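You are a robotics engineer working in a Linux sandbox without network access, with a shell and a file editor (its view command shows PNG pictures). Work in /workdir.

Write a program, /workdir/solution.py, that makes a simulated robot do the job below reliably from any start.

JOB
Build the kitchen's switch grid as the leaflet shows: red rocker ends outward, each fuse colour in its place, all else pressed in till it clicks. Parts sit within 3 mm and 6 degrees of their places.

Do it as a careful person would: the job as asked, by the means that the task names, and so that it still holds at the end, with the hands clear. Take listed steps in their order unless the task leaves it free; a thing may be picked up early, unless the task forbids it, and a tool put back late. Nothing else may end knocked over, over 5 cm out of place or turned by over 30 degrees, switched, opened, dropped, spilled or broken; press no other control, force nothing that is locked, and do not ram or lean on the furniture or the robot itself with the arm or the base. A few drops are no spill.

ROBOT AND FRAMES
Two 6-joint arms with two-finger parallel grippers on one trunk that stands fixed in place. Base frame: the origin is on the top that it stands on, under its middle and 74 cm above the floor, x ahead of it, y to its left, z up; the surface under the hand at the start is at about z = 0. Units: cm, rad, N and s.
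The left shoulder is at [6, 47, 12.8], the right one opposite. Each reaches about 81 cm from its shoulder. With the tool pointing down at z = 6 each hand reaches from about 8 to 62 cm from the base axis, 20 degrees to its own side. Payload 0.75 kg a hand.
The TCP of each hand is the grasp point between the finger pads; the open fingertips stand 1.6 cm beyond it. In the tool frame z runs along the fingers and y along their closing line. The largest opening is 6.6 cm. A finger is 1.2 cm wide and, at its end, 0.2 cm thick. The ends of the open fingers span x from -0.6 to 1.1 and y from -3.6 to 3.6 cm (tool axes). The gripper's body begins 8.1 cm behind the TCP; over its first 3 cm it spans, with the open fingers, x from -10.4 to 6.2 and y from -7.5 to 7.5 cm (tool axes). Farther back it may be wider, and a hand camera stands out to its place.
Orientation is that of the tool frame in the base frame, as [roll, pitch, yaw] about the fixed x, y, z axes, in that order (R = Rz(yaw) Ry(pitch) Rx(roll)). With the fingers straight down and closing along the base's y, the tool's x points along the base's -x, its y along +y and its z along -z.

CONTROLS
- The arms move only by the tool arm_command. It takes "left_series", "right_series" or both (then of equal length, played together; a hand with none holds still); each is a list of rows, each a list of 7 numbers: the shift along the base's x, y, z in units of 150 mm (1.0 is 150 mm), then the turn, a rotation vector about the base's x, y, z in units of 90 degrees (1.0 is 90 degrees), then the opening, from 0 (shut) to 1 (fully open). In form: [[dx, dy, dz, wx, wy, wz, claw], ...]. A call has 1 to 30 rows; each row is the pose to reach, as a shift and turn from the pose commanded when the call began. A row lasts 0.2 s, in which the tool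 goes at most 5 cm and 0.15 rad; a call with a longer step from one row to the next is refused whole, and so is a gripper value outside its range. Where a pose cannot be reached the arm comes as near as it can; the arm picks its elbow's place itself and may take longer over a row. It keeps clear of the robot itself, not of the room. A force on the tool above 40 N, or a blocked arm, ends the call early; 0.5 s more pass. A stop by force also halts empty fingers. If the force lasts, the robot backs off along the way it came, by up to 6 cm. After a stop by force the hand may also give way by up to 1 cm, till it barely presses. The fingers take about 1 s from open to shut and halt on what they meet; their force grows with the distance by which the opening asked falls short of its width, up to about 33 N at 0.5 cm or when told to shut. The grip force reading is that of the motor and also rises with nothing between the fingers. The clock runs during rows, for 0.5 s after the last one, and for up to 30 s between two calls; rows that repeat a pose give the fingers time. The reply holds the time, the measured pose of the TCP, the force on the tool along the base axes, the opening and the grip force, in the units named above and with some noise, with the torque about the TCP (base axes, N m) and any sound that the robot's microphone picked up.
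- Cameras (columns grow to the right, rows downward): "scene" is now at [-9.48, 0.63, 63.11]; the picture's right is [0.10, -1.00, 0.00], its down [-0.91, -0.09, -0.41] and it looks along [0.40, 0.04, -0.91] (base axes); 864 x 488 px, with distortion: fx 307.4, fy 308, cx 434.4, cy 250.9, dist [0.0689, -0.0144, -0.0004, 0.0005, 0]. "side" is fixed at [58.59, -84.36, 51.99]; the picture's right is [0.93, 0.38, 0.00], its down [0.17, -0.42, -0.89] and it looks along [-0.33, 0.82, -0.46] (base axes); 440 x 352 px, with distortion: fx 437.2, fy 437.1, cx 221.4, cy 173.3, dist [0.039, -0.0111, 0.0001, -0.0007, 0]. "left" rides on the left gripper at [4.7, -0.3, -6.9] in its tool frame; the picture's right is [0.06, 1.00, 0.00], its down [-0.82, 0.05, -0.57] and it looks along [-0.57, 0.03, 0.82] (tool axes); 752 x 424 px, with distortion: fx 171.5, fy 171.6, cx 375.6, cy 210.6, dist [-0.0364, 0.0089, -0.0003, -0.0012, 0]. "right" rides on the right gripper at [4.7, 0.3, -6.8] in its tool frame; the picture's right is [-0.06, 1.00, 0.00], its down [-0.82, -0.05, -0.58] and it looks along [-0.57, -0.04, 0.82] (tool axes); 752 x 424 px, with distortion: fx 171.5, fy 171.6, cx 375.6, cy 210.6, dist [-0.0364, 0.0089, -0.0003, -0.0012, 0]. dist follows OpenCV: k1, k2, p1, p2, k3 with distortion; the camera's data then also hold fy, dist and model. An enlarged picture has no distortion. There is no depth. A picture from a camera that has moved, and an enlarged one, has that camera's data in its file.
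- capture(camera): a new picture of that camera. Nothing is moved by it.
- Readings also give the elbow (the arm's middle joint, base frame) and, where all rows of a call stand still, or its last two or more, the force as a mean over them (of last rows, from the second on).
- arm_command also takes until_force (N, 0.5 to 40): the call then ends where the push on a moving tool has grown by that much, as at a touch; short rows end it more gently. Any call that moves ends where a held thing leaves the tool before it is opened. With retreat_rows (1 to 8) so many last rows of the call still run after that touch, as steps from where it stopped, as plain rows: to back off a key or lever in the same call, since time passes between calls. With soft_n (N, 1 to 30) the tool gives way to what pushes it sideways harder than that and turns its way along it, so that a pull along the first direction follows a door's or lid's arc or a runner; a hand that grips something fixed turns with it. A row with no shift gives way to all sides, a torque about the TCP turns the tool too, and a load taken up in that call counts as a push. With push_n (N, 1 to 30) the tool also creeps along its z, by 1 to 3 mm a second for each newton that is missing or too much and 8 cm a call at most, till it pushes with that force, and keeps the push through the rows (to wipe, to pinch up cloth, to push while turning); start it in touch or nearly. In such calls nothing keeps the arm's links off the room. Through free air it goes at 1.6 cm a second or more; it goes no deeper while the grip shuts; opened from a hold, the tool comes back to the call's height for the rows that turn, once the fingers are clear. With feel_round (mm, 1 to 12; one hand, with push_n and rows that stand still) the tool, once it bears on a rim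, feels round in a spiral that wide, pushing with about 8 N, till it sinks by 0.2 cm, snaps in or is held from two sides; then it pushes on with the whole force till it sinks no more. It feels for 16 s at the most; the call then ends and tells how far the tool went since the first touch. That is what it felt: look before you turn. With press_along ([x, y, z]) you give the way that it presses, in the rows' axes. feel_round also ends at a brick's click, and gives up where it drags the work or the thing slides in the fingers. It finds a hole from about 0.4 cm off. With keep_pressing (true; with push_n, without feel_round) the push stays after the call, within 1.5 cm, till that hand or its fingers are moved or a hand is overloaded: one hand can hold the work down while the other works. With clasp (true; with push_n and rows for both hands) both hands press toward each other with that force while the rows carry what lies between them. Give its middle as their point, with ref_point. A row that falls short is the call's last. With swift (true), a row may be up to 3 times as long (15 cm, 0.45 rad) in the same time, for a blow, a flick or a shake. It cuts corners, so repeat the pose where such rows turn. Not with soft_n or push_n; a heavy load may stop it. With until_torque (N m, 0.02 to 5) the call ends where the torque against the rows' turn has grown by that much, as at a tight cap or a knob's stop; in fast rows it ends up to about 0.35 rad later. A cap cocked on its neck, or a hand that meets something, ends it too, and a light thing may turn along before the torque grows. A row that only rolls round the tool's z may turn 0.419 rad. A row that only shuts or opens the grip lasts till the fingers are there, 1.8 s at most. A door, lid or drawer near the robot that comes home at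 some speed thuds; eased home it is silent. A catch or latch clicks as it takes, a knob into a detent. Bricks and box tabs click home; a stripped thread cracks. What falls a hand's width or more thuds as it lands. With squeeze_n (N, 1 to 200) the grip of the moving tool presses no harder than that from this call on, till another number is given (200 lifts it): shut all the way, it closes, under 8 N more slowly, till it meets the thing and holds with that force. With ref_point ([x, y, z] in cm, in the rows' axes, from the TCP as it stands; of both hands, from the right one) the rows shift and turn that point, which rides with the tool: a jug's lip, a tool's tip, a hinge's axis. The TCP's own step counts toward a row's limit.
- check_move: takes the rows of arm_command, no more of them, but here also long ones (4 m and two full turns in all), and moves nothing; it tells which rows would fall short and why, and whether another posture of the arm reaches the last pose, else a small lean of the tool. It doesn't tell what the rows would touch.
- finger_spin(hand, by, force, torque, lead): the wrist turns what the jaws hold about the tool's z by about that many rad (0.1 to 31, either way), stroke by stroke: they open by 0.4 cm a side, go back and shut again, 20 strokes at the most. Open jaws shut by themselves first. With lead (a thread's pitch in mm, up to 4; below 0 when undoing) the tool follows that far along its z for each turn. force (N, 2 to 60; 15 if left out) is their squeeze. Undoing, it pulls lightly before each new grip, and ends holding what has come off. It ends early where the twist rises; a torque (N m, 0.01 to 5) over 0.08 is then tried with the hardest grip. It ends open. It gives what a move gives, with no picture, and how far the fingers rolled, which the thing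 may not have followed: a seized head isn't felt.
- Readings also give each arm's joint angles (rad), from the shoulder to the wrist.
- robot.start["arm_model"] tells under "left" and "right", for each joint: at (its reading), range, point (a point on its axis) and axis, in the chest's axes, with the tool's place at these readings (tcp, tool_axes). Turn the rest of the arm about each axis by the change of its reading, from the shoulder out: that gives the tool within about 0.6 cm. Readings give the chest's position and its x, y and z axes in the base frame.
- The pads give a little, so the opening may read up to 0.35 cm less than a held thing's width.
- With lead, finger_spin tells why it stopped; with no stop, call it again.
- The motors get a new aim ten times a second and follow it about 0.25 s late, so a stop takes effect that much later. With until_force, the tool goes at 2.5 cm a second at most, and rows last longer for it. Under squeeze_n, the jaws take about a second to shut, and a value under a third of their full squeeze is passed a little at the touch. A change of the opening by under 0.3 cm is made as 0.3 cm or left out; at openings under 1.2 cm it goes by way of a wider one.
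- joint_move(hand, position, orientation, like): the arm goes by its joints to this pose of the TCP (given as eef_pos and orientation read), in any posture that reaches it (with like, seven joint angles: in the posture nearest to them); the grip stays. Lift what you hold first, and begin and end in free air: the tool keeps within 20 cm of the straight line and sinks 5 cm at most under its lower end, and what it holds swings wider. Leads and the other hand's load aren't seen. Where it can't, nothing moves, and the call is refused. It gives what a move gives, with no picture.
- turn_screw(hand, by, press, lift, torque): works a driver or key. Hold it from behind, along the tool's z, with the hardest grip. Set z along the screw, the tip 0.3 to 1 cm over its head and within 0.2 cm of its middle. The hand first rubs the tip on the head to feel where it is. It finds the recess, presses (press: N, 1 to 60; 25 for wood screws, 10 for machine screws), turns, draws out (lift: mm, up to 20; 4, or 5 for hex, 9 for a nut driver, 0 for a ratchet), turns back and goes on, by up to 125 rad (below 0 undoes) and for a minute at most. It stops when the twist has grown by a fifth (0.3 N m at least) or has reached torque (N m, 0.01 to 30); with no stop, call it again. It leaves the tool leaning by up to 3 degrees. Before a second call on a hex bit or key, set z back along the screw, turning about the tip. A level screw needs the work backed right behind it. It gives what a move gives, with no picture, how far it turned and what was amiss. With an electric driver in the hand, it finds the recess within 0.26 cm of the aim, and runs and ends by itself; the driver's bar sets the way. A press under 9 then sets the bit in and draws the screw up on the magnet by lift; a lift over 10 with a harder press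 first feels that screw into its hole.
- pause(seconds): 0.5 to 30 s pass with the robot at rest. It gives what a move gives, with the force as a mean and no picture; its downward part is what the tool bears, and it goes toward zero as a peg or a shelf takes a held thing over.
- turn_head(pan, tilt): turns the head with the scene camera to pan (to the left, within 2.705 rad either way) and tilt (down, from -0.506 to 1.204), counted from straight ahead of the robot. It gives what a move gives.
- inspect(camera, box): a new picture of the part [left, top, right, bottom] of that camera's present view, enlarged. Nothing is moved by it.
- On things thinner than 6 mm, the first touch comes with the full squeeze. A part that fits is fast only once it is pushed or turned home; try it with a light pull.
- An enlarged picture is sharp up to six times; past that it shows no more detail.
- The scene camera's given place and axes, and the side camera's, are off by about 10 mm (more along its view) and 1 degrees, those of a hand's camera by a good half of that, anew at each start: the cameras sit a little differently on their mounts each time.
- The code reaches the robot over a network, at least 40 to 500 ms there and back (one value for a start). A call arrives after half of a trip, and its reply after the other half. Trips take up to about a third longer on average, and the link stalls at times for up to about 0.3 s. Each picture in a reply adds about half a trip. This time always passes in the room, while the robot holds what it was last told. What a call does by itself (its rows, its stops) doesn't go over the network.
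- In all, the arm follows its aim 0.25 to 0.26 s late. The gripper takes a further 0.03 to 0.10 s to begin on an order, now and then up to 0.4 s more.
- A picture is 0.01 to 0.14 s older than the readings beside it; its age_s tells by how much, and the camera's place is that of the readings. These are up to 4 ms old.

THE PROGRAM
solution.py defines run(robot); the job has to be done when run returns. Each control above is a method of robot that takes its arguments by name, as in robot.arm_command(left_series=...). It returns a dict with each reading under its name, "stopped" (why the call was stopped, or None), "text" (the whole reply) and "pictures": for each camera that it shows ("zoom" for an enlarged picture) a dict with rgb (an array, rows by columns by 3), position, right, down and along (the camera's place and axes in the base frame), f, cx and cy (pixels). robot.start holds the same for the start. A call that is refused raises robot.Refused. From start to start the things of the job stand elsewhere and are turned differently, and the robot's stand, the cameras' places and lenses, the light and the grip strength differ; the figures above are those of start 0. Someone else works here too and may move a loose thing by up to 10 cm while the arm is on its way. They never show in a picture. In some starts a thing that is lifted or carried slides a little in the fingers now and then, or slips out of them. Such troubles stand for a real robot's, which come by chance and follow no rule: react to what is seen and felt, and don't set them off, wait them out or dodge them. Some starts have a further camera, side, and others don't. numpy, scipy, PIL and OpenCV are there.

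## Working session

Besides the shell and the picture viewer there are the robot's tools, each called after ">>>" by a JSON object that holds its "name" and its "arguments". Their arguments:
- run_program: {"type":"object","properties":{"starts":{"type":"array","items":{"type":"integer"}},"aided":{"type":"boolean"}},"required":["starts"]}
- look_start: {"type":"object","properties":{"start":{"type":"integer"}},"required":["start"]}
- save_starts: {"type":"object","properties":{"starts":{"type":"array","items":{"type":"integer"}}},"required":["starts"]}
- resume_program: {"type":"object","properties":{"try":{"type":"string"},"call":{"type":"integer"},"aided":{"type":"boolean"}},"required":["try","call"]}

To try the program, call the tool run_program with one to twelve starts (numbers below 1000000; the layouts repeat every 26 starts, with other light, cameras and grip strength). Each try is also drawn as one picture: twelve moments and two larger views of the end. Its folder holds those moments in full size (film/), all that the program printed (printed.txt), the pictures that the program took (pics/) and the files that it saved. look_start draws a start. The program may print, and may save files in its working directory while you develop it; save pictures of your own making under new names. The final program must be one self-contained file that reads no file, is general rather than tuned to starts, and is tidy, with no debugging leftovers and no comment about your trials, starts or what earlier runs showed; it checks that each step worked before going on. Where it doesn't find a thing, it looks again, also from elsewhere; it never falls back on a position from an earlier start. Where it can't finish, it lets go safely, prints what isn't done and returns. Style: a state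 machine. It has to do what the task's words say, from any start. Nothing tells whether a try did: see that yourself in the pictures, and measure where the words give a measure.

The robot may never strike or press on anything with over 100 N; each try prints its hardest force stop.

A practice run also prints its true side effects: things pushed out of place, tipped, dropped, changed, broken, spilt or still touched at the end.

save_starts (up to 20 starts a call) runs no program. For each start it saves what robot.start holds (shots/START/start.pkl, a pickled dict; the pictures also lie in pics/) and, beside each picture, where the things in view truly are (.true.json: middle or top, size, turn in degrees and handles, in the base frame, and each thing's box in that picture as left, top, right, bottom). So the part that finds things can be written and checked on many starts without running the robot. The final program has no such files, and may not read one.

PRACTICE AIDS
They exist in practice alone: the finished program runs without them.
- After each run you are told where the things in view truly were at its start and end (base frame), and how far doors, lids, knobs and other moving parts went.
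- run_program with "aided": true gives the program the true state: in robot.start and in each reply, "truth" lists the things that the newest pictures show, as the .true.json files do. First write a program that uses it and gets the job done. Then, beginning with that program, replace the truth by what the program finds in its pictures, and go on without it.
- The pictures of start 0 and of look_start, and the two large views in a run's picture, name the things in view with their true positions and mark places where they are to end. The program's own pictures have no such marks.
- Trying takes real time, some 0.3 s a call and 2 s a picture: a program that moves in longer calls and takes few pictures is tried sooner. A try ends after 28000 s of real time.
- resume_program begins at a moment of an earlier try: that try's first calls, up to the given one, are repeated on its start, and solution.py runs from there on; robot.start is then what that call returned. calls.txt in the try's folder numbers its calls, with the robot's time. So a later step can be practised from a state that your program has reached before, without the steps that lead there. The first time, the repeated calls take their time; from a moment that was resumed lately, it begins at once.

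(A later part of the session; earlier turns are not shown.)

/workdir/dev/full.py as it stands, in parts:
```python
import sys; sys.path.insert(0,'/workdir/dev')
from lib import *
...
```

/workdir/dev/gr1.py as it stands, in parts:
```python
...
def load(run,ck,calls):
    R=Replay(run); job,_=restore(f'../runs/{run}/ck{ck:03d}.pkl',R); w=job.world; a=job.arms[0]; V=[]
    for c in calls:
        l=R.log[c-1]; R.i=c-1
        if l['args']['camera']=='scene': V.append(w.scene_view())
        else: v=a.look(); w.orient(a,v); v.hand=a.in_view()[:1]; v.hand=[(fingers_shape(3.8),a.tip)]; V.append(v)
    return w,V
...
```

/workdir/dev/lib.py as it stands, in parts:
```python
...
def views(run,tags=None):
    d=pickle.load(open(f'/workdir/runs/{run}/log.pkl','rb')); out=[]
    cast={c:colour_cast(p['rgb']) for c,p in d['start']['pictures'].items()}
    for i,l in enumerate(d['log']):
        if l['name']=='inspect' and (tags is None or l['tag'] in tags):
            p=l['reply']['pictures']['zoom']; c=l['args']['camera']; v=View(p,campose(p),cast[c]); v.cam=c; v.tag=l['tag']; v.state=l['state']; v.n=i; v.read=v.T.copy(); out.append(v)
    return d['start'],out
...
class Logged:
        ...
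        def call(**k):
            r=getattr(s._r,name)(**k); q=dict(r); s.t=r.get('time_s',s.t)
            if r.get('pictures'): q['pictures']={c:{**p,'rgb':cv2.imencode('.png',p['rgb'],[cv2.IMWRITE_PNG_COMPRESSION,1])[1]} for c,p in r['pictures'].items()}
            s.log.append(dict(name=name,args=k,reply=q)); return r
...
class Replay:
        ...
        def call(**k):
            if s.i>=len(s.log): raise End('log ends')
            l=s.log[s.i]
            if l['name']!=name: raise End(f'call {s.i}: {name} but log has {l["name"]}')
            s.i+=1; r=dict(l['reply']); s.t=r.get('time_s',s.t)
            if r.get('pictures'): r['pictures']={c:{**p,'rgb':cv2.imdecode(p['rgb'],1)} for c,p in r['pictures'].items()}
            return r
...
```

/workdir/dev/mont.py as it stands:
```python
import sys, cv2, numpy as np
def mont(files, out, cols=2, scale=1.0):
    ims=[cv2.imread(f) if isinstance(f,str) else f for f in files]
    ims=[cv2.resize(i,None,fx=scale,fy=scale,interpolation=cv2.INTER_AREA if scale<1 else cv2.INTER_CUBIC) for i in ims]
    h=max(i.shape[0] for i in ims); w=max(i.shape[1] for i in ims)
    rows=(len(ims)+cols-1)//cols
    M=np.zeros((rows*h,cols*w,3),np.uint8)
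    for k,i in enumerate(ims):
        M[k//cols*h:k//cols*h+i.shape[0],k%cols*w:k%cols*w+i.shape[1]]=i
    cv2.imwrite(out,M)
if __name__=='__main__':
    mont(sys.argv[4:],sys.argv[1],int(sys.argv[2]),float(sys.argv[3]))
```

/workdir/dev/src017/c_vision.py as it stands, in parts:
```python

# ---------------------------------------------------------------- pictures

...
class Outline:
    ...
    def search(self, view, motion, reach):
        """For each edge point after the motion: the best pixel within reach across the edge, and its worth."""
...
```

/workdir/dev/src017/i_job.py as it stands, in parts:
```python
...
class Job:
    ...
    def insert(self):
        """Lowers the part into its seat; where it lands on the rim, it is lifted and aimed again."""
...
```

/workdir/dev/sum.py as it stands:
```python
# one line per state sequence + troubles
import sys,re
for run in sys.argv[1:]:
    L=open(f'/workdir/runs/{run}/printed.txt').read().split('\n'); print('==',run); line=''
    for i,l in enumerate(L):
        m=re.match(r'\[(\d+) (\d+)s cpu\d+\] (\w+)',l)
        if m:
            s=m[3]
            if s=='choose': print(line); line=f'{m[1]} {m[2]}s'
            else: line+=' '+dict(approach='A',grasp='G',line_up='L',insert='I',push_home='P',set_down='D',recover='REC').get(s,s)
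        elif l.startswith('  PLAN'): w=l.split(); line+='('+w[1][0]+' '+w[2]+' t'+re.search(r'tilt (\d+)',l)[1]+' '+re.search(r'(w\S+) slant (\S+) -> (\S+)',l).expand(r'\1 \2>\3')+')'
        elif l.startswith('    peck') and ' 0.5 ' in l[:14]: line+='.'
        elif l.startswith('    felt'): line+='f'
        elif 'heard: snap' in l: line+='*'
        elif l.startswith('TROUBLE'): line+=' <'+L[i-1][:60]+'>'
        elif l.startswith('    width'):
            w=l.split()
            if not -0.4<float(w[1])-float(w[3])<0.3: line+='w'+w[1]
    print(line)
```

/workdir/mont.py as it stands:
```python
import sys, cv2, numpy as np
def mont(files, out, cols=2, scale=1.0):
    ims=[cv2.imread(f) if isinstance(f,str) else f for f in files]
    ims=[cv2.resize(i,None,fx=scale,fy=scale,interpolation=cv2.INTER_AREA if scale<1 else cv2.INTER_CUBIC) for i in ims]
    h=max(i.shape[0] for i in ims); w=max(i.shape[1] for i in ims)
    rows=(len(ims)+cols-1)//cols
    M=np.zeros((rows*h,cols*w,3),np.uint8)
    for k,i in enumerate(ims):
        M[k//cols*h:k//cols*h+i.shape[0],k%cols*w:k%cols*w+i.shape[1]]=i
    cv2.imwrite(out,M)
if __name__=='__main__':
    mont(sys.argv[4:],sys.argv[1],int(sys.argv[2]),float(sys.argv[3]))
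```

View /workdir/v/a.png

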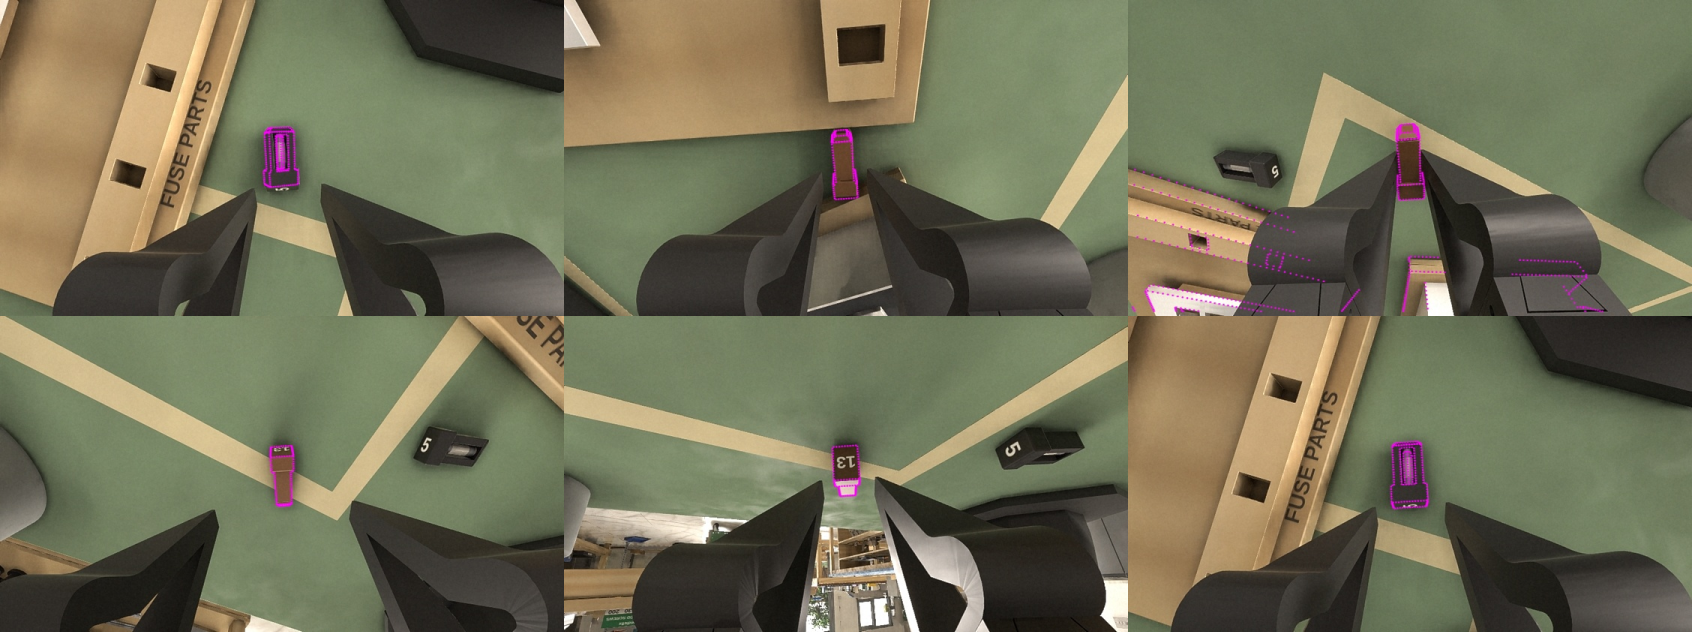

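```bash
cd /workdir && sed -n '/^\[461 /,/^\[498 /p' runs/017_start53/printed.txt | cut -c1-220 | head -30; sed -n '/^\[571 /,/^\[622 /p' runs/017_start53/printed.txt | grep -v orient | cut -c1-220 | head -30;  python mont.py v/a.png 3 0.75 runs/017_start53/d{463_examine,600_examine,624_examine,270_examine,275_examine,280_examine}.jpg
```

```text
[461 554s cpu98] choose
[461 554s cpu98] approach
  PLAN left brown fuse [ 17.1 -10.1   1.8] tilt 0 w2.0 slant 7 -> 7 seat [29.5  4.8  7.6] cost 0.6
    orient left  blur 7 tries 0 sup 0.69 n 188 [-0.8  0.9 -0.1 -3.6  1.2  1.4]
    variants [('brown fuse', 2.11), ('red fuse', -1.41), ('black fuse', -1.71)]
    examine brown fuse q0.41 sup0.27 spill0.00 tilt 0 True rest 0.00 [ 0.7  0.4  0.1  0.  -0.   1.6]
approach: the brown fuse is not where it was
TROUBLE Trouble
[464 560s cpu99] recover
  follow housing [ 0.02 -0.02  0.    0.   -0.   -0.  ] 0.6
  follow plate [ 0.09 -0.04 -0.11 -0.   -0.   -0.  ] 0.66
  brown fuse [ 17.1 -10.    1.8] tilt   0 q0.83 sup0.46
[474 564s cpu100] choose
[474 564s cpu100] approach
  PLAN left brown fuse [ 17.1 -10.    1.8] tilt 0 w2.0 slant 6 -> 7 seat [29.5  4.8  7.6] cost 0.6
    orient left  blur 7 tries 0 sup 0.68 n 186 [-0.4  0.3  0.2 -1.8  0.2  1.2]
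    variants [('brown fuse', 1.88), ('red fuse', -1.53), ('black fuse', -1.78)]
    examine brown fuse q0.37 sup0.28 spill0.00 tilt 0 True rest 0.00 [ 0.3 -0.3 -0.  -0.  -0.   0.2]
approach: the brown fuse is not where it was
TROUBLE Trouble
[476 569s cpu101] recover
  follow housing [ 0.  0.  0.  0. -0. -0.] 0.6
  follow plate [ 0.1  -0.04 -0.11 -0.   -0.   -0.  ] 0.66
  brown fuse [ 17.1 -10.    1.8] tilt   0 q0.84 sup0.46
[486 574s cpu102] choose
[486 574s cpu102] approach
  PLAN left brown fuse [ 17.1 -10.    1.8] tilt 0 w2.0 slant 6 -> 7 seat [29.5  4.8  7.6] cost 0.6
    orient left  blur 7 tries 0 sup 0.69 n 187 [-0.5  0.3  0.2 -1.4  1.1  1.3]
    variants [('brown fuse', 2.27), ('red fuse', -1.4), ('black fuse', -1.78)]
    examine brown fuse q0.44 sup0.31 spill0.00 tilt 0 True rest 0.00 [ 0.3 -0.3 -0.2 -0.   0.   0.4]
[571 644s cpu118] choose
[571 644s cpu118] search
  black fuse [21.5 11.2  7.3] tilt  86 q0.67 sup0.29
[598 675s cpu123] choose
[598 675s cpu124] approach
  PLAN left brown fuse [21.5 11.2  7.3] tilt 86 w3.6 slant 3 -> 3 spot [11. 18.  1.] cost 11.1
    variants [('black fuse', 2.12), ('red fuse', -4.74), ('brown fuse', -5.15)]
    examine black fuse q0.38 sup0.23 spill0.07 tilt 85 False rest 0.15 [-1.2 -1.   1.   0.2 -5.8  1.3]
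approach: the brown fuse is not where it was
TROUBLE Trouble
[601 681s cpu124] recover
  follow housing [ 0. -0.  0.  0. -0. -0.] 0.6
  follow plate [ 0.1  -0.04 -0.12 -0.   -0.   -0.  ] 0.66
[611 685s cpu126] choose
[611 685s cpu126] search
  black fuse [21.7  4.6  7.3] tilt  86 q0.67 sup0.28
[622 705s cpu129] choose[ WARN:0@0.019] global loadsave.cpp:275 findDecoder imread_('runs/017_start53/d463_examine.jpg'): can't open/read file: check file path/integrity
[ WARN:0@0.019] global loadsave.cpp:275 findDecoder imread_('runs/017_start53/d600_examine.jpg'): can't open/read file: check file path/integrity
[ WARN:0@0.019] global loadsave.cpp:275 findDecoder imread_('runs/017_start53/d624_examine.jpg'): can't open/read file: check file path/integrity
[ WARN:0@0.019] global loadsave.cpp:275 findDecoder imread_('runs/017_start53/d270_examine.jpg'): can't open/read file: check file path/integrity
[ WARN:0@0.019] global loadsave.cpp:275 findDecoder imread_('runs/017_start53/d275_examine.jpg'): can't open/read file: check file path/integrity
Traceback (most recent call last):
  File "/workdir/mont.py", line 12, in <module>
    mont(sys.argv[4:],sys.argv[1],int(sys.argv[2]),float(sys.argv[3]))
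    ~~~~^^^^^^^^^^^^^^^^^^^^^^^^^^^^^^^^^^^^^^^^^^^^^^^^^^^^^^^^^^^^^^
  File "/workdir/mont.py", line 4, in mont
    ims=[cv2.resize(i,None,fx=scale,fy=scale,interpolation=cv2.INTER_AREA if scale<1 else cv2.INTER_CUBIC) for i in ims]
         ~~~~~~~~~~^^^^^^^^^^^^^^^^^^^^^^^^^^^^^^^^^^^^^^^^^^^^^^^^^^^^^^^^^^^^^^^^^^^^^^^^^^^^^^^^^^^^^^^
cv2.error: OpenCV(4.12.0) /io/opencv/modules/imgproc/src/resize.cpp:4208: error: (-215:Assertion failed) !ssize.empty() in function 'resize'
```

View /workdir/v/a.png

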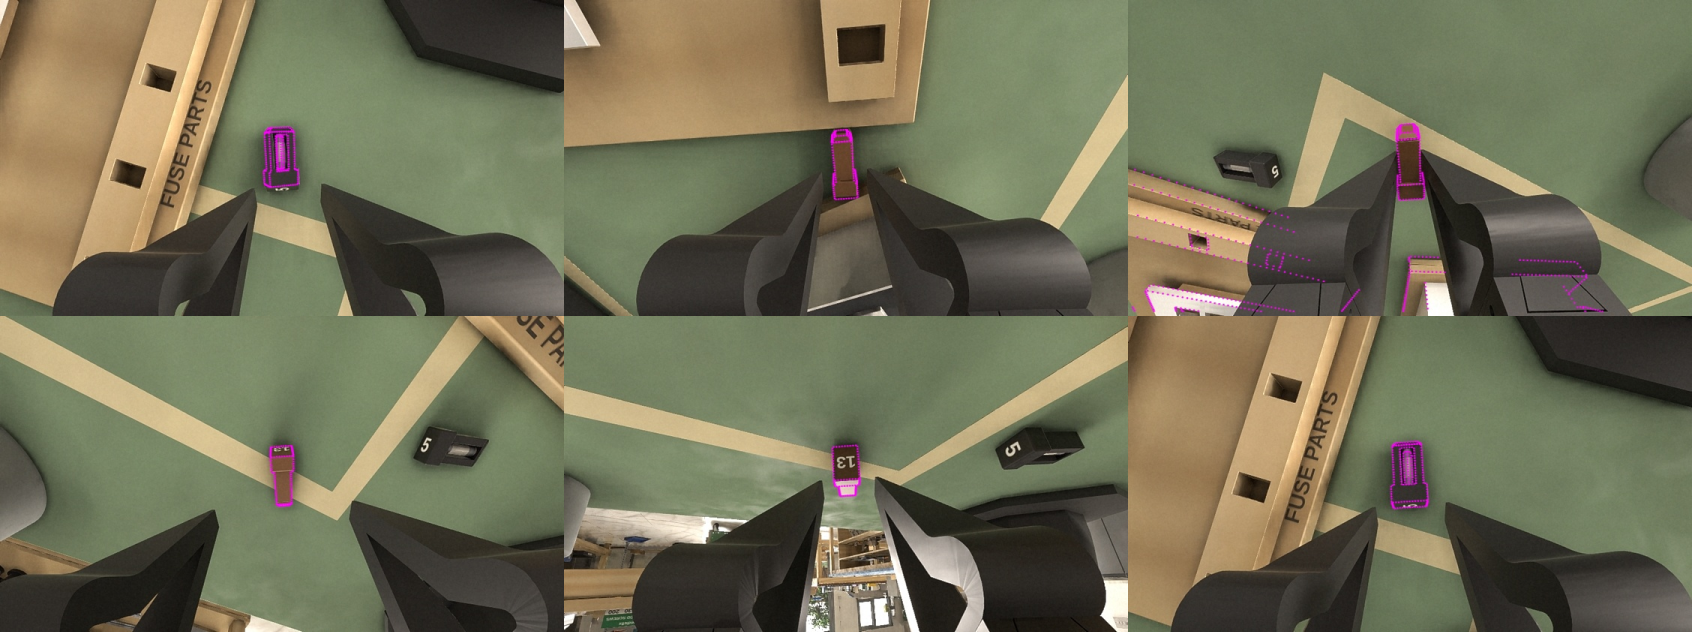

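```bash
cd /workdir && cat > dev/pic.py <<'EOF'
# pic.py RUN cols scale call... : the debug pictures at or just after these calls (a-b for all in a range; rN for the raw picture of call N)
import sys,glob,re,os,pickle,cv2; sys.path.insert(0,'/workdir/dev')
from mont import mont
run=sys.argv[1]; F=sorted((int(re.search(r'/d(\d+)_',f)[1]),f) for f in glob.glob(f'/workdir/runs/{run}/d*.jpg')); out=[]; log=None
for a in sys.argv[4:]:
    if a[0]=='r':
        log=log or pickle.load(open(f'/workdir/runs/{run}/log.pkl','rb'))['log']; n=int(a[1:])
        n=next(k for k in range(n,len(log)) if log[k]['name']=='inspect'); out.append((f'r{n}',cv2.imdecode(log[n]['reply']['pictures']['zoom']['rgb'],1)[:,:,::-1].copy()))
    elif '-' in a: lo,hi=map(int,a.split('-')); out+=[(os.path.basename(f),cv2.imread(f)) for n,f in F if lo<=n<=hi]
    else: out+=[(os.path.basename(f),cv2.imread(f)) for n,f in F if n>=int(a)][:1]
for t,i in out: cv2.putText(i,t.replace('.jpg',''),(5,22),0,0.8,(0,255,255),2)
mont([i for _,i in out],'/workdir/v/a.png',int(sys.argv[2]),float(sys.argv[3]))
EOF
python dev/pic.py 017_start53 3 0.75 463 600 268-281
```

```text
(no output)
```

View /workdir/v/a.png

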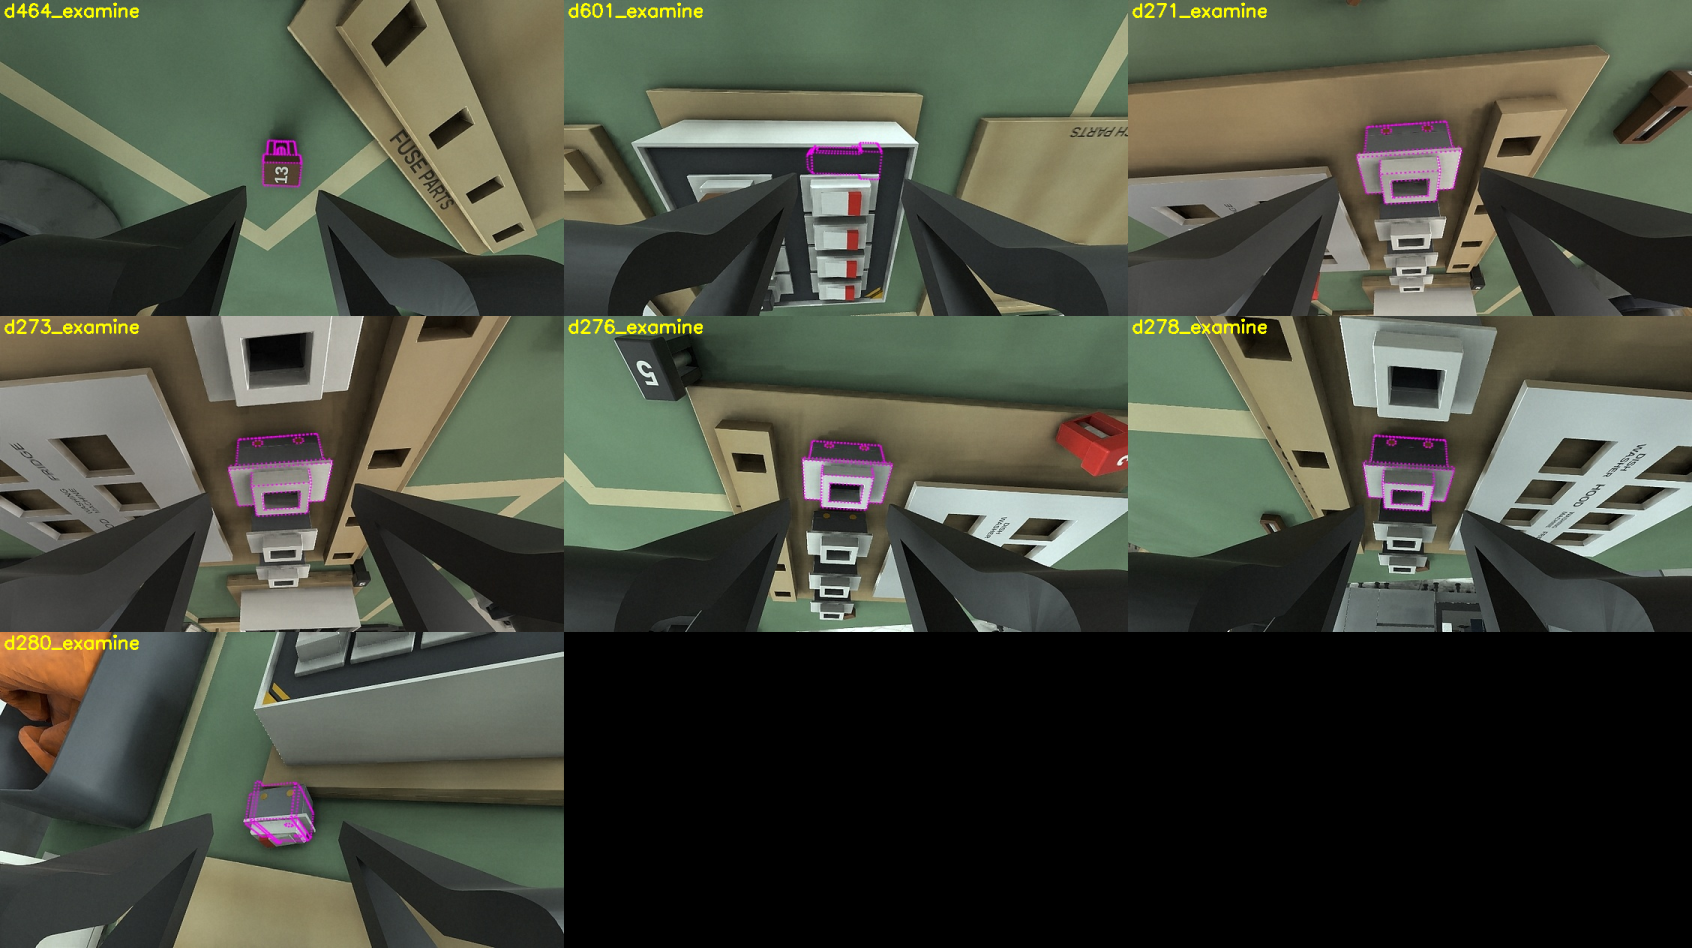

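```bash
cd /workdir && python dev/sum.py 017_start59 017_start62 | cut -c1-420 | awk 'NR<36 || /==/ || f {print} /== 017_start62/ {f=1}'
```

```text
== 017_start59
 begin calibrate
31 50s A(l grommet t19 w2.6 -19>0) G L I. P*
45 69s A(l grommet t179 w2.6 -2>-2) G D
55 81s A(l grommet t180 w2.6 -40>49) G D
67 98s A(r grommet t90 w2.6 48>-42) look_closer A(l grommet t0 w2.6 7>7) A(r grommet t91 w2.6 49>-42) G D
84 126s A(r grommet t0 w2.6 0>0) G L I..*. P
100 143s A(l frame t0 w3.3 0>0) G L I. P*
118 162s A(r switch t86 w4.6 44>-42) look_closer A(r switch t86 w4.6 44>-42) G D
131 183s A(r switch t0 w3.4 0>0) G L I. P*
145 200s A(l switch t86 w4.6 -4>-4) G D
156 214s A(l switch t86 w4.6 -37>49) G D
167 230s A(l switch t0 w3.4 0>0) G L I. P*
180 246s A(l switch t86 w4.6 -2>-1) G D
190 259s A(l switch t85 w4.6 -36>49) G D
200 272s A(l switch t0 w3.4 -7>-7) G L I.. P*
218 292s A(l switch t135 w4.6 -33>28) A(l switch t54 w4.6 -19>35) G D
230 310s A(r switch t0 w3.4 0>0) G L I. P*
251 335s A(r holder t86 w4.6 -37>49) G D
261 350s A(r holder t0 w2.5 0>0) G L I. P*
275 364s A(r holder t86 w4.6 -30>56) G D <set_down: the right arm was hindered: stopped in row 12 (rig> REC <recover: the right arm was hindered: stopped in row 1 (right> REC search
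295 388s A(r holder t86 w4.6 -30>56) G D
306 404s A(l holder t0 w2.5 0>0) G L I. P*
322 422s A(r holder t93 w3.6 18>36) G D
333 437s A(l holder t86 w4.6 -37>49) G D
345 456s A(l holder t0 w2.5 7>7) G L I. P*
360 472s A(r holder t179 w4.6 -39>49)
364 480s A(r holder t179 w4.6 -39>49)
366 482s A(r holder t179 w4.6 -39>49)
368 484s A(r holder t179 w4.6 -39>49)
370 487s A(r holder t179 w4.6 -40>49)
372 489s A(r holder t179 w4.6 -39>49)
374 492s A(r holder t179 w4.6 -39>49)
376 495s A(r holder t179 w4.6 -39>49)(r holder t179 w4.6 -39>49) G D replan(r switch t179 w4.6 -38>-38) D
392 516s A(r holder t179 w4.6 -39>49)
== 017_start62
 begin calibrate
31 53s A(l grommet t0 w2.6 0>0) G L I. P*
47 74s A(l grommet t66 w2.6 52>-14) look_closer A(l grommet t62 w2.6 48>-14) G L I. P check_seat press*
69 105s A(l frame t0 w2.1 0>0) G L I. P*
85 124s A(l switch t86 w4.6 -37>49) G D
95 139s A(l switch t0 w3.4 0>0) G L I. P*
109 159s A(l switch t86 w4.6 -37>49) G D
119 174s A(l switch t0 w3.4 0>0) G L I....... L replan(l switch t0 w3.4 11>11) L I. P*
158 222s A(l switch t86 w4.6 -37>49) G D
168 238s A(l switch t0 w3.4 0>0) G L <line_up: the left arm was hindered: stopped in row 7 (left h> REC search
188 267s A(l switch t131 w2.5 31>47) A(r switch t141 w4.6 25>-28) <approach: the switch is not where it was> REC
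203 284s A(l switch t86 w4.6 -23>63) G D replan(l switch t86 w4.6 -23>63) D replan(l switch t86 w4.6 -23>63) D
217 316s A(l switch t0 w3.4 0>0) G L <line_up: the left arm was hindered: stopped in row 1 (left h> REC replan(l switch t0 w3.4 0>0) L <line_up: the left arm was hindered: stopped in row 1 (left h> REC replan(l switch t0 w3.4 0>0) L <line_up: the left arm was hindered: stopped in row 1 (left h> REC replan(l switch t0 w3.4 0>0) L I <insert: the left arm was hindered: stopped in row 2 (left ha> REC replan(l switch t0 w
264 376s A(l switch t0 w3.4 0>0)(l switch t0 w3.4 0>0) G L I <insert: the left arm was hindered: stopped in row 2 (left ha> REC replan(l switch t0 w3.4 0>0) L <line_up: the left arm was hindered: stopped in row 1 (left h> REC replan(l switch t0 w3.4 0>0) L <line_up: the left arm was hindered: stopped in row 1 (left h> REC replan(l switch t0 w3.4 0>0) L replan(l switch t0 w3.4 -12>-12) L replan(l switch t0 w3.4 -12>-1
299 422s A(l switch t0 w3.4 0>0)(l switch t0 w3.4 0>0) G L <line_up: the left arm was hindered: stopped in row 1 (left h> REC replan(l switch t0 w3.4 0>0) L <line_up: the left arm was hindered: stopped in row 1 (left h> REC replan(l switch t0 w3.4 0>0) L <line_up: the left arm was hindered: stopped in row 1 (left h> REC replan(l switch t0 w3.4 0>0) L <line_up: the left arm was hindered: stopped in row 1 (left h> REC
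```

```bash
cd /workdir && python dev/tr.py 017_start62 170 232 | cut -c1-300; python dev/pic.py 017_start62 3 0.75 171-230
```

```text
170  inspect
171 grasp l n2 [28.94, 33.57, 7.44] slant 1 F[0, -1, 2] w4.38 g0  
172  l n1 [28.91, 33.54, 5.73] slant 1 F[0, 0, 1] w4.38 g0  
173  l n2 [28.95, 33.54, 5.59] slant 1 F[1, 0, 6] w3.28 g33    | module [28.7, 33.7, 3.2] y-80 t0
174 line_up l n7 [27.88, 9.1, 12.62] slant 1 F[0, 0, 2] w0.00 g26  stopped in row 7 (left hand): the held thing left the tool; the comman  | module [28.1, 9.4, 7.4] y-82 t29
175 recover l n2 [27.92, 9.08, 16.01] slant 1 F[1, -1, -2] w0.00 g25  
176  l n2 [27.92, 9.07, 16.11] slant 1 F[0, 0, -2] w0.00 g26  
177  l n7 [24.4, 45.02, 26.02] slant 1 F[2, -1, 2] w0.00 g26  
178  inspect
179  inspect
180  inspect
181  inspect
182  inspect
183  inspect
184  inspect
185  inspect
186 search l n7 [28.23, 9.44, 16.64] slant 1 F[-2, 5, -1] w6.50 g0  
187  inspect
188 choose/approach l n5 [21.1, 3.26, 10.58] slant 30 F[0, 0, 3] w3.81 g0  
189  inspect
190 approach l n9 [24.26, 44.96, 25.32] slant 2 F[2, 0, 1] w3.81 g0  
191  r n10 [19.15, 2.33, 11.64] slant 28 F[-1, -2, 1] w5.79 g0  
192  inspect
193 recover r n3 [19.25, 2.16, 14.63] slant 27 F[1, 0, -3] w6.50 g0  
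194  r n10 [24.27, -45.93, 25.42] slant 4 F[2, 1, 2] w6.50 g0  
195  inspect
196  inspect
197  inspect
198  inspect
199  inspect
200  inspect
201  inspect
202  inspect
203 choose/approach l n13 [34.12, 44.5, 5.5] slant 24 F[0, 1, 2] w5.79 g0  
204  inspect
205 grasp l n2 [34.65, 44.64, 4.95] slant 24 F[-3, 1, 1] w5.79 g0  
206  l n1 [34.98, 44.85, 3.11] slant 23 F[0, 0, 2] w5.79 g0  
207  l n2 [34.97, 44.9, 3.07] slant 23 F[0, -1, 2] w4.48 g32    | module [36.2, 45.5, 2.4] y19 t86
208 set_down l n10 [30.76, 42.08, 6.8] slant 62 F[1, 0, 1] w4.48 g32    | module [30.9, 41.6, 5.5] y60 t2
209  inspect
210 replan/set_down l n2 [30.74, 42.06, 6.73] slant 62 F[-2, -1, 1] w4.48 g33    | module [30.9, 41.6, 5.4] y60 t2
211  inspect
212 replan/set_down l n2 [30.74, 42.05, 6.73] slant 62 F[3, 1, -2] w4.48 g32  
213  inspect
214  l n1 [30.66, 42.0, 4.97] slant 62 F[1, 1, 2] w4.48 g33    | module [30.8, 41.5, 3.6] y60 t2
215  l n1 [30.66, 41.97, 4.56] slant 63 F[-4, 0, 9] w4.48 g33    | module [30.8, 41.5, 3.2] y60 t2
216  l n4 [31.07, 42.68, 7.08] slant 62 F[0, -1, -3] w6.48 g0    | module [30.8, 41.5, 3.2] y60 t0
217 choose/approach l n12 [30.69, 42.03, 13.1] slant 3 F[4, 0, 1] w4.38 g0  
218  l n4 [30.97, 41.98, 8.5] slant 1 F[1, -1, 2] w4.38 g0  
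219  inspect
220 grasp l n2 [31.0, 41.97, 7.51] slant 1 F[0, 0, 3] w4.38 g0  
221  l n1 [31.1, 42.06, 5.8] slant 1 F[0, 0, 2] w4.38 g0  
222  l n2 [31.1, 42.07, 5.67] slant 1 F[2, -1, 6] w3.28 g33    | module [30.8, 41.6, 3.2] y60 t0
223 line_up l n13 [28.05, 8.69, 14.2] slant 2 F[-2, 2, 20] w3.28 g33    | module [28.1, 9.4, 7.4] y-82 t30  | module [27.9, 9.2, 11.5] y-82 t1
224  inspect
225  l n1 [28.08, 8.52, 13.87] slant 4 F[0, 2, -1] w3.30 g33  stopped in row 1 (left hand): the force on the tool passed its limit a  | module [28.1, 9.4, 7.3] y-82 t32  | module [28.0, 9.1, 11.5] y-82 t3
226 recover l n2 [28.07, 8.54, 13.88] slant 4 F[-2, 3, -1] w3.30 g33  
227  l n8 [24.45, 45.24, 25.49] slant 1 F[3, 0, 2] w3.30 g33    | module [23.8, 45.0, 23.0] y0 t7
228  inspect
229  inspect
230 replan/line_up l n8 [28.11, 8.81, 13.85] slant 2 F[0, 0, 13] w3.30 g33    | module [27.9, 9.4, 11.5] y-82 t5
231  inspect
232  l n1 [27.97, 9.01, 13.83] slant 6 F[-3, 4, 30] w3.30 g33    | module [28.1, 9.3, 7.3] y-83 t32  | module [27.9, 9.5, 11.5] y-82 t2
```

View /workdir/v/a.png

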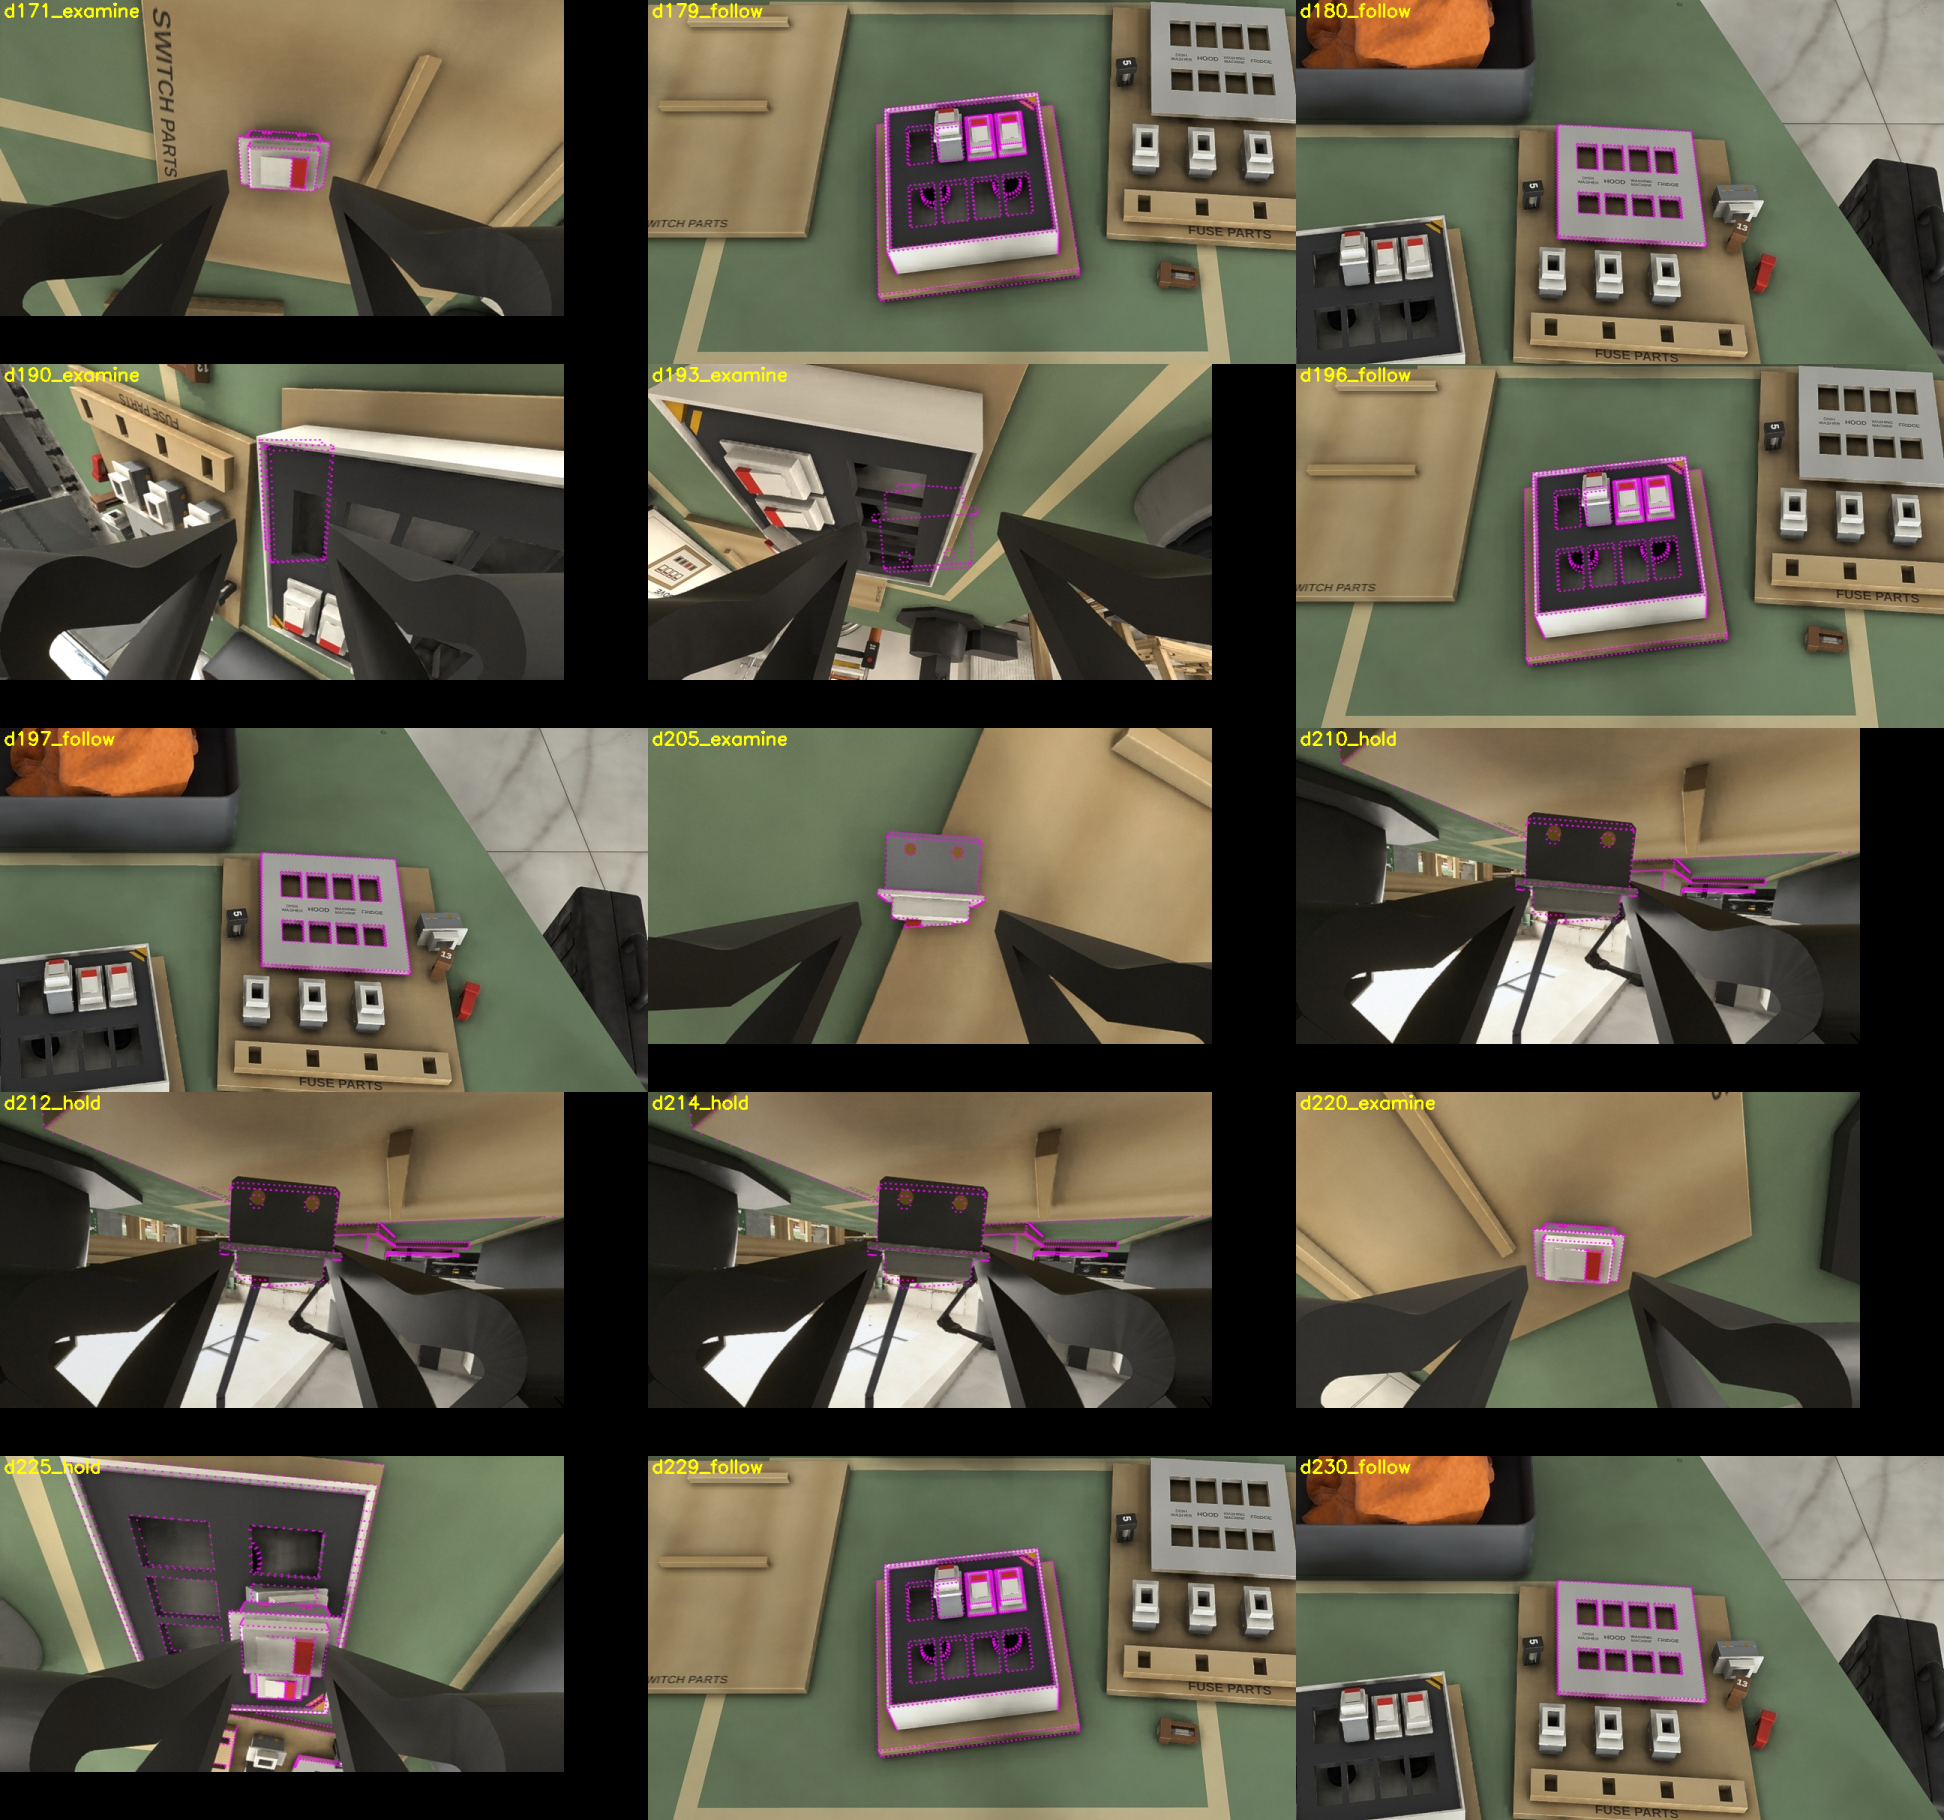

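```bash
cd /workdir && cat /tmp/d1.log /tmp/d2.log; for r in runs/014_* runs/016_* runs/017_*; do echo $r $(grep -c "TEXT.*left the tool" $r/printed.txt) $(grep -c "has slipped" $r/printed.txt) $(grep -c "not where it was" $r/printed.txt) $(grep -c "\] replan" $r/printed.txt); done; python - <<'EOF'
import pickle
d=pickle.load(open('/workdir/runs/017_start62/log.pkl','rb'))
print([t for t in d['log'][187]['reply']['truth'] if 'switch mod' in t['name']][:2])
EOF
sed -n '/^\[175 /,/^\[203 /p' runs/017_start62/printed.txt | cut -c1-200; python dev/pic.py 017_start62 2 1.0 r187 r178
```

```text
017_start55 470 471 Counter({'hold': 56, 'sight': 55, 'examine': 25, 'seat': 5})
runs/014_start54 1 0 2 73
runs/014_start58 0 0 11 15
runs/014_start60 2 0 3 16
runs/014_start64 1 0 6 43
runs/016_start57 0 0 1 0
runs/016_start63 0 0 1 4
runs/016_start67 0 0 1 4
runs/016_start68 0 0 0 2
runs/017_start52 0 0 1 5
runs/017_start53 1 0 12 4
runs/017_start55 0 0 0 2
runs/017_start56 0 0 0 0
runs/017_start59 2 0 0 1
runs/017_start61 0 0 0 0
runs/017_start62 1 0 1 16
runs/017_start65 0 0 1 0
[{'name': 'switch module', 'centre': [28.1, 9.4, 7.4], 'size': [2.5, 4.6, 3.9], 'yaw': -82.0, 'tilt': 29, 'foot_top_z': [4.5, 10.2]}, {'name': 'switch module', 'centre': [36.2, 45.3, 2.4], 'size': [2.5, 4.6, 3.9], 'yaw': 20.0, 'tilt': 86, 'foot_top_z': [1.0, 3.8]}]
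[175 250s cpu38] recover
  follow housing [-0.02  0.06  0.    0.   -0.   -0.  ] 0.5
  follow plate [ 0.07 -0.02 -0.07 -0.   -0.   -0.  ] 0.64
  holder     [29.2 -8.7  3. ] tilt   0 q1.48 sup0.61
  switch     [36.2 45.8  2.4] tilt  86 q1.40 sup0.61
  holder     [ 28.5 -19.5   3. ] tilt   0 q1.30 sup0.50
  holder     [ 28.8 -14.1   3. ] tilt   0 q1.31 sup0.47
  holder     [ 37.9 -28.5   2.4] tilt  86 q1.23 sup0.56
  red fuse   [ 30.2 -30.2   0.9] tilt  85 q1.50 sup0.54
  black fuse [38.2 -7.2  3. ] tilt   0 q1.27 sup0.58
  brown fuse [ 17.1 -11.2   0.6] tilt  85 q1.14 sup0.47
  brown fuse [ 33.3 -27.5   3. ] tilt   0 q1.09 sup0.45
[186 254s cpu45] search
    orient left  blur 5 tries 0 sup 0.49 n 228 [ 0.5  0.9 -0.1 -2.4  3.6 -0.4]
  holder     [29.2 -8.7  3. ] tilt   0 q1.48 sup0.61
  switch     [36.2 45.8  2.4] tilt  86 q1.40 sup0.61
  holder     [ 28.5 -19.5   3. ] tilt   0 q1.30 sup0.50
  holder     [ 28.8 -14.1   3. ] tilt   0 q1.31 sup0.47
  holder     [ 37.9 -28.5   2.4] tilt  86 q1.23 sup0.56
  switch     [21.8  2.4  8. ] tilt 131 q0.57 sup0.31
  red fuse   [ 30.2 -30.2   0.9] tilt  85 q1.50 sup0.54
  black fuse [38.2 -7.2  3. ] tilt   0 q1.27 sup0.58
  brown fuse [ 17.1 -11.2   0.6] tilt  85 q1.14 sup0.47
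  brown fuse [ 33.3 -27.5   3. ] tilt   0 q1.09 sup0.45
[188 267s cpu48] choose
[188 267s cpu49] approach
  PLAN left switch [21.8  2.4  8. ] tilt 131 w2.5 slant 31 -> 47 spot [31.  28.   2.7] cost 12.3
    orient left  blur 6 tries 0 sup 0.51 n 172 [ 0.1  0.2 -0.3 -3.1  1.8 -1. ]
    variants [('switch', 8.2), ('switch', 8.11), ('holder', 7.76)]
    examine switch q0.59 sup0.42 spill0.03 tilt 141 False rest 0.42 [-10.7   4.8   2.3  -0.8 -44.6  31.8]
[190 272s cpu50] approach
  PLAN right switch [20.2  3.   8.6] tilt 141 w4.6 slant 25 -> -28 spot [ 11.  -20.    1.2] cost 8.5
    orient right  blur 10 tries 0 sup 0.54 n 185 [-0.5 -1.2 -0.8  0.3  3.7  3.3]
    variants [('holder', -4.2), ('switch', -4.25), ('switch', -4.34)]
    examine switch q-0.26 sup0.06 spill0.03 tilt 139 False rest 0.23 [ 0.3  0.3  1.7 -1.7 -1.2 -1.2]
approach: the switch is not where it was
TROUBLE Trouble
[193 279s cpu50] recover
  follow housing [ 0.  0.  0.  0. -0. -0.] 0.49
  follow plate [ 0.07 -0.02 -0.07 -0.   -0.   -0.  ] 0.64
  holder     [29.2 -8.7  3. ] tilt   0 q1.48 sup0.61
  switch     [36.2 45.8  2.4] tilt  86 q1.40 sup0.61
  holder     [ 28.5 -19.5   3. ] tilt   0 q1.30 sup0.50
  holder     [ 28.8 -14.1   3. ] tilt   0 q1.32 sup0.47
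  holder     [ 37.9 -28.5   2.4] tilt  86 q1.23 sup0.56
  red fuse   [ 30.2 -30.2   0.9] tilt  85 q1.49 sup0.54
  black fuse [38.2 -7.2  3. ] tilt   0 q1.27 sup0.58
  brown fuse [ 17.1 -11.2   0.6] tilt  85 q1.15 sup0.48
  brown fuse [ 33.3 -27.5   3. ] tilt   0 q1.10 sup0.45
[203 284s cpu58] choose
```

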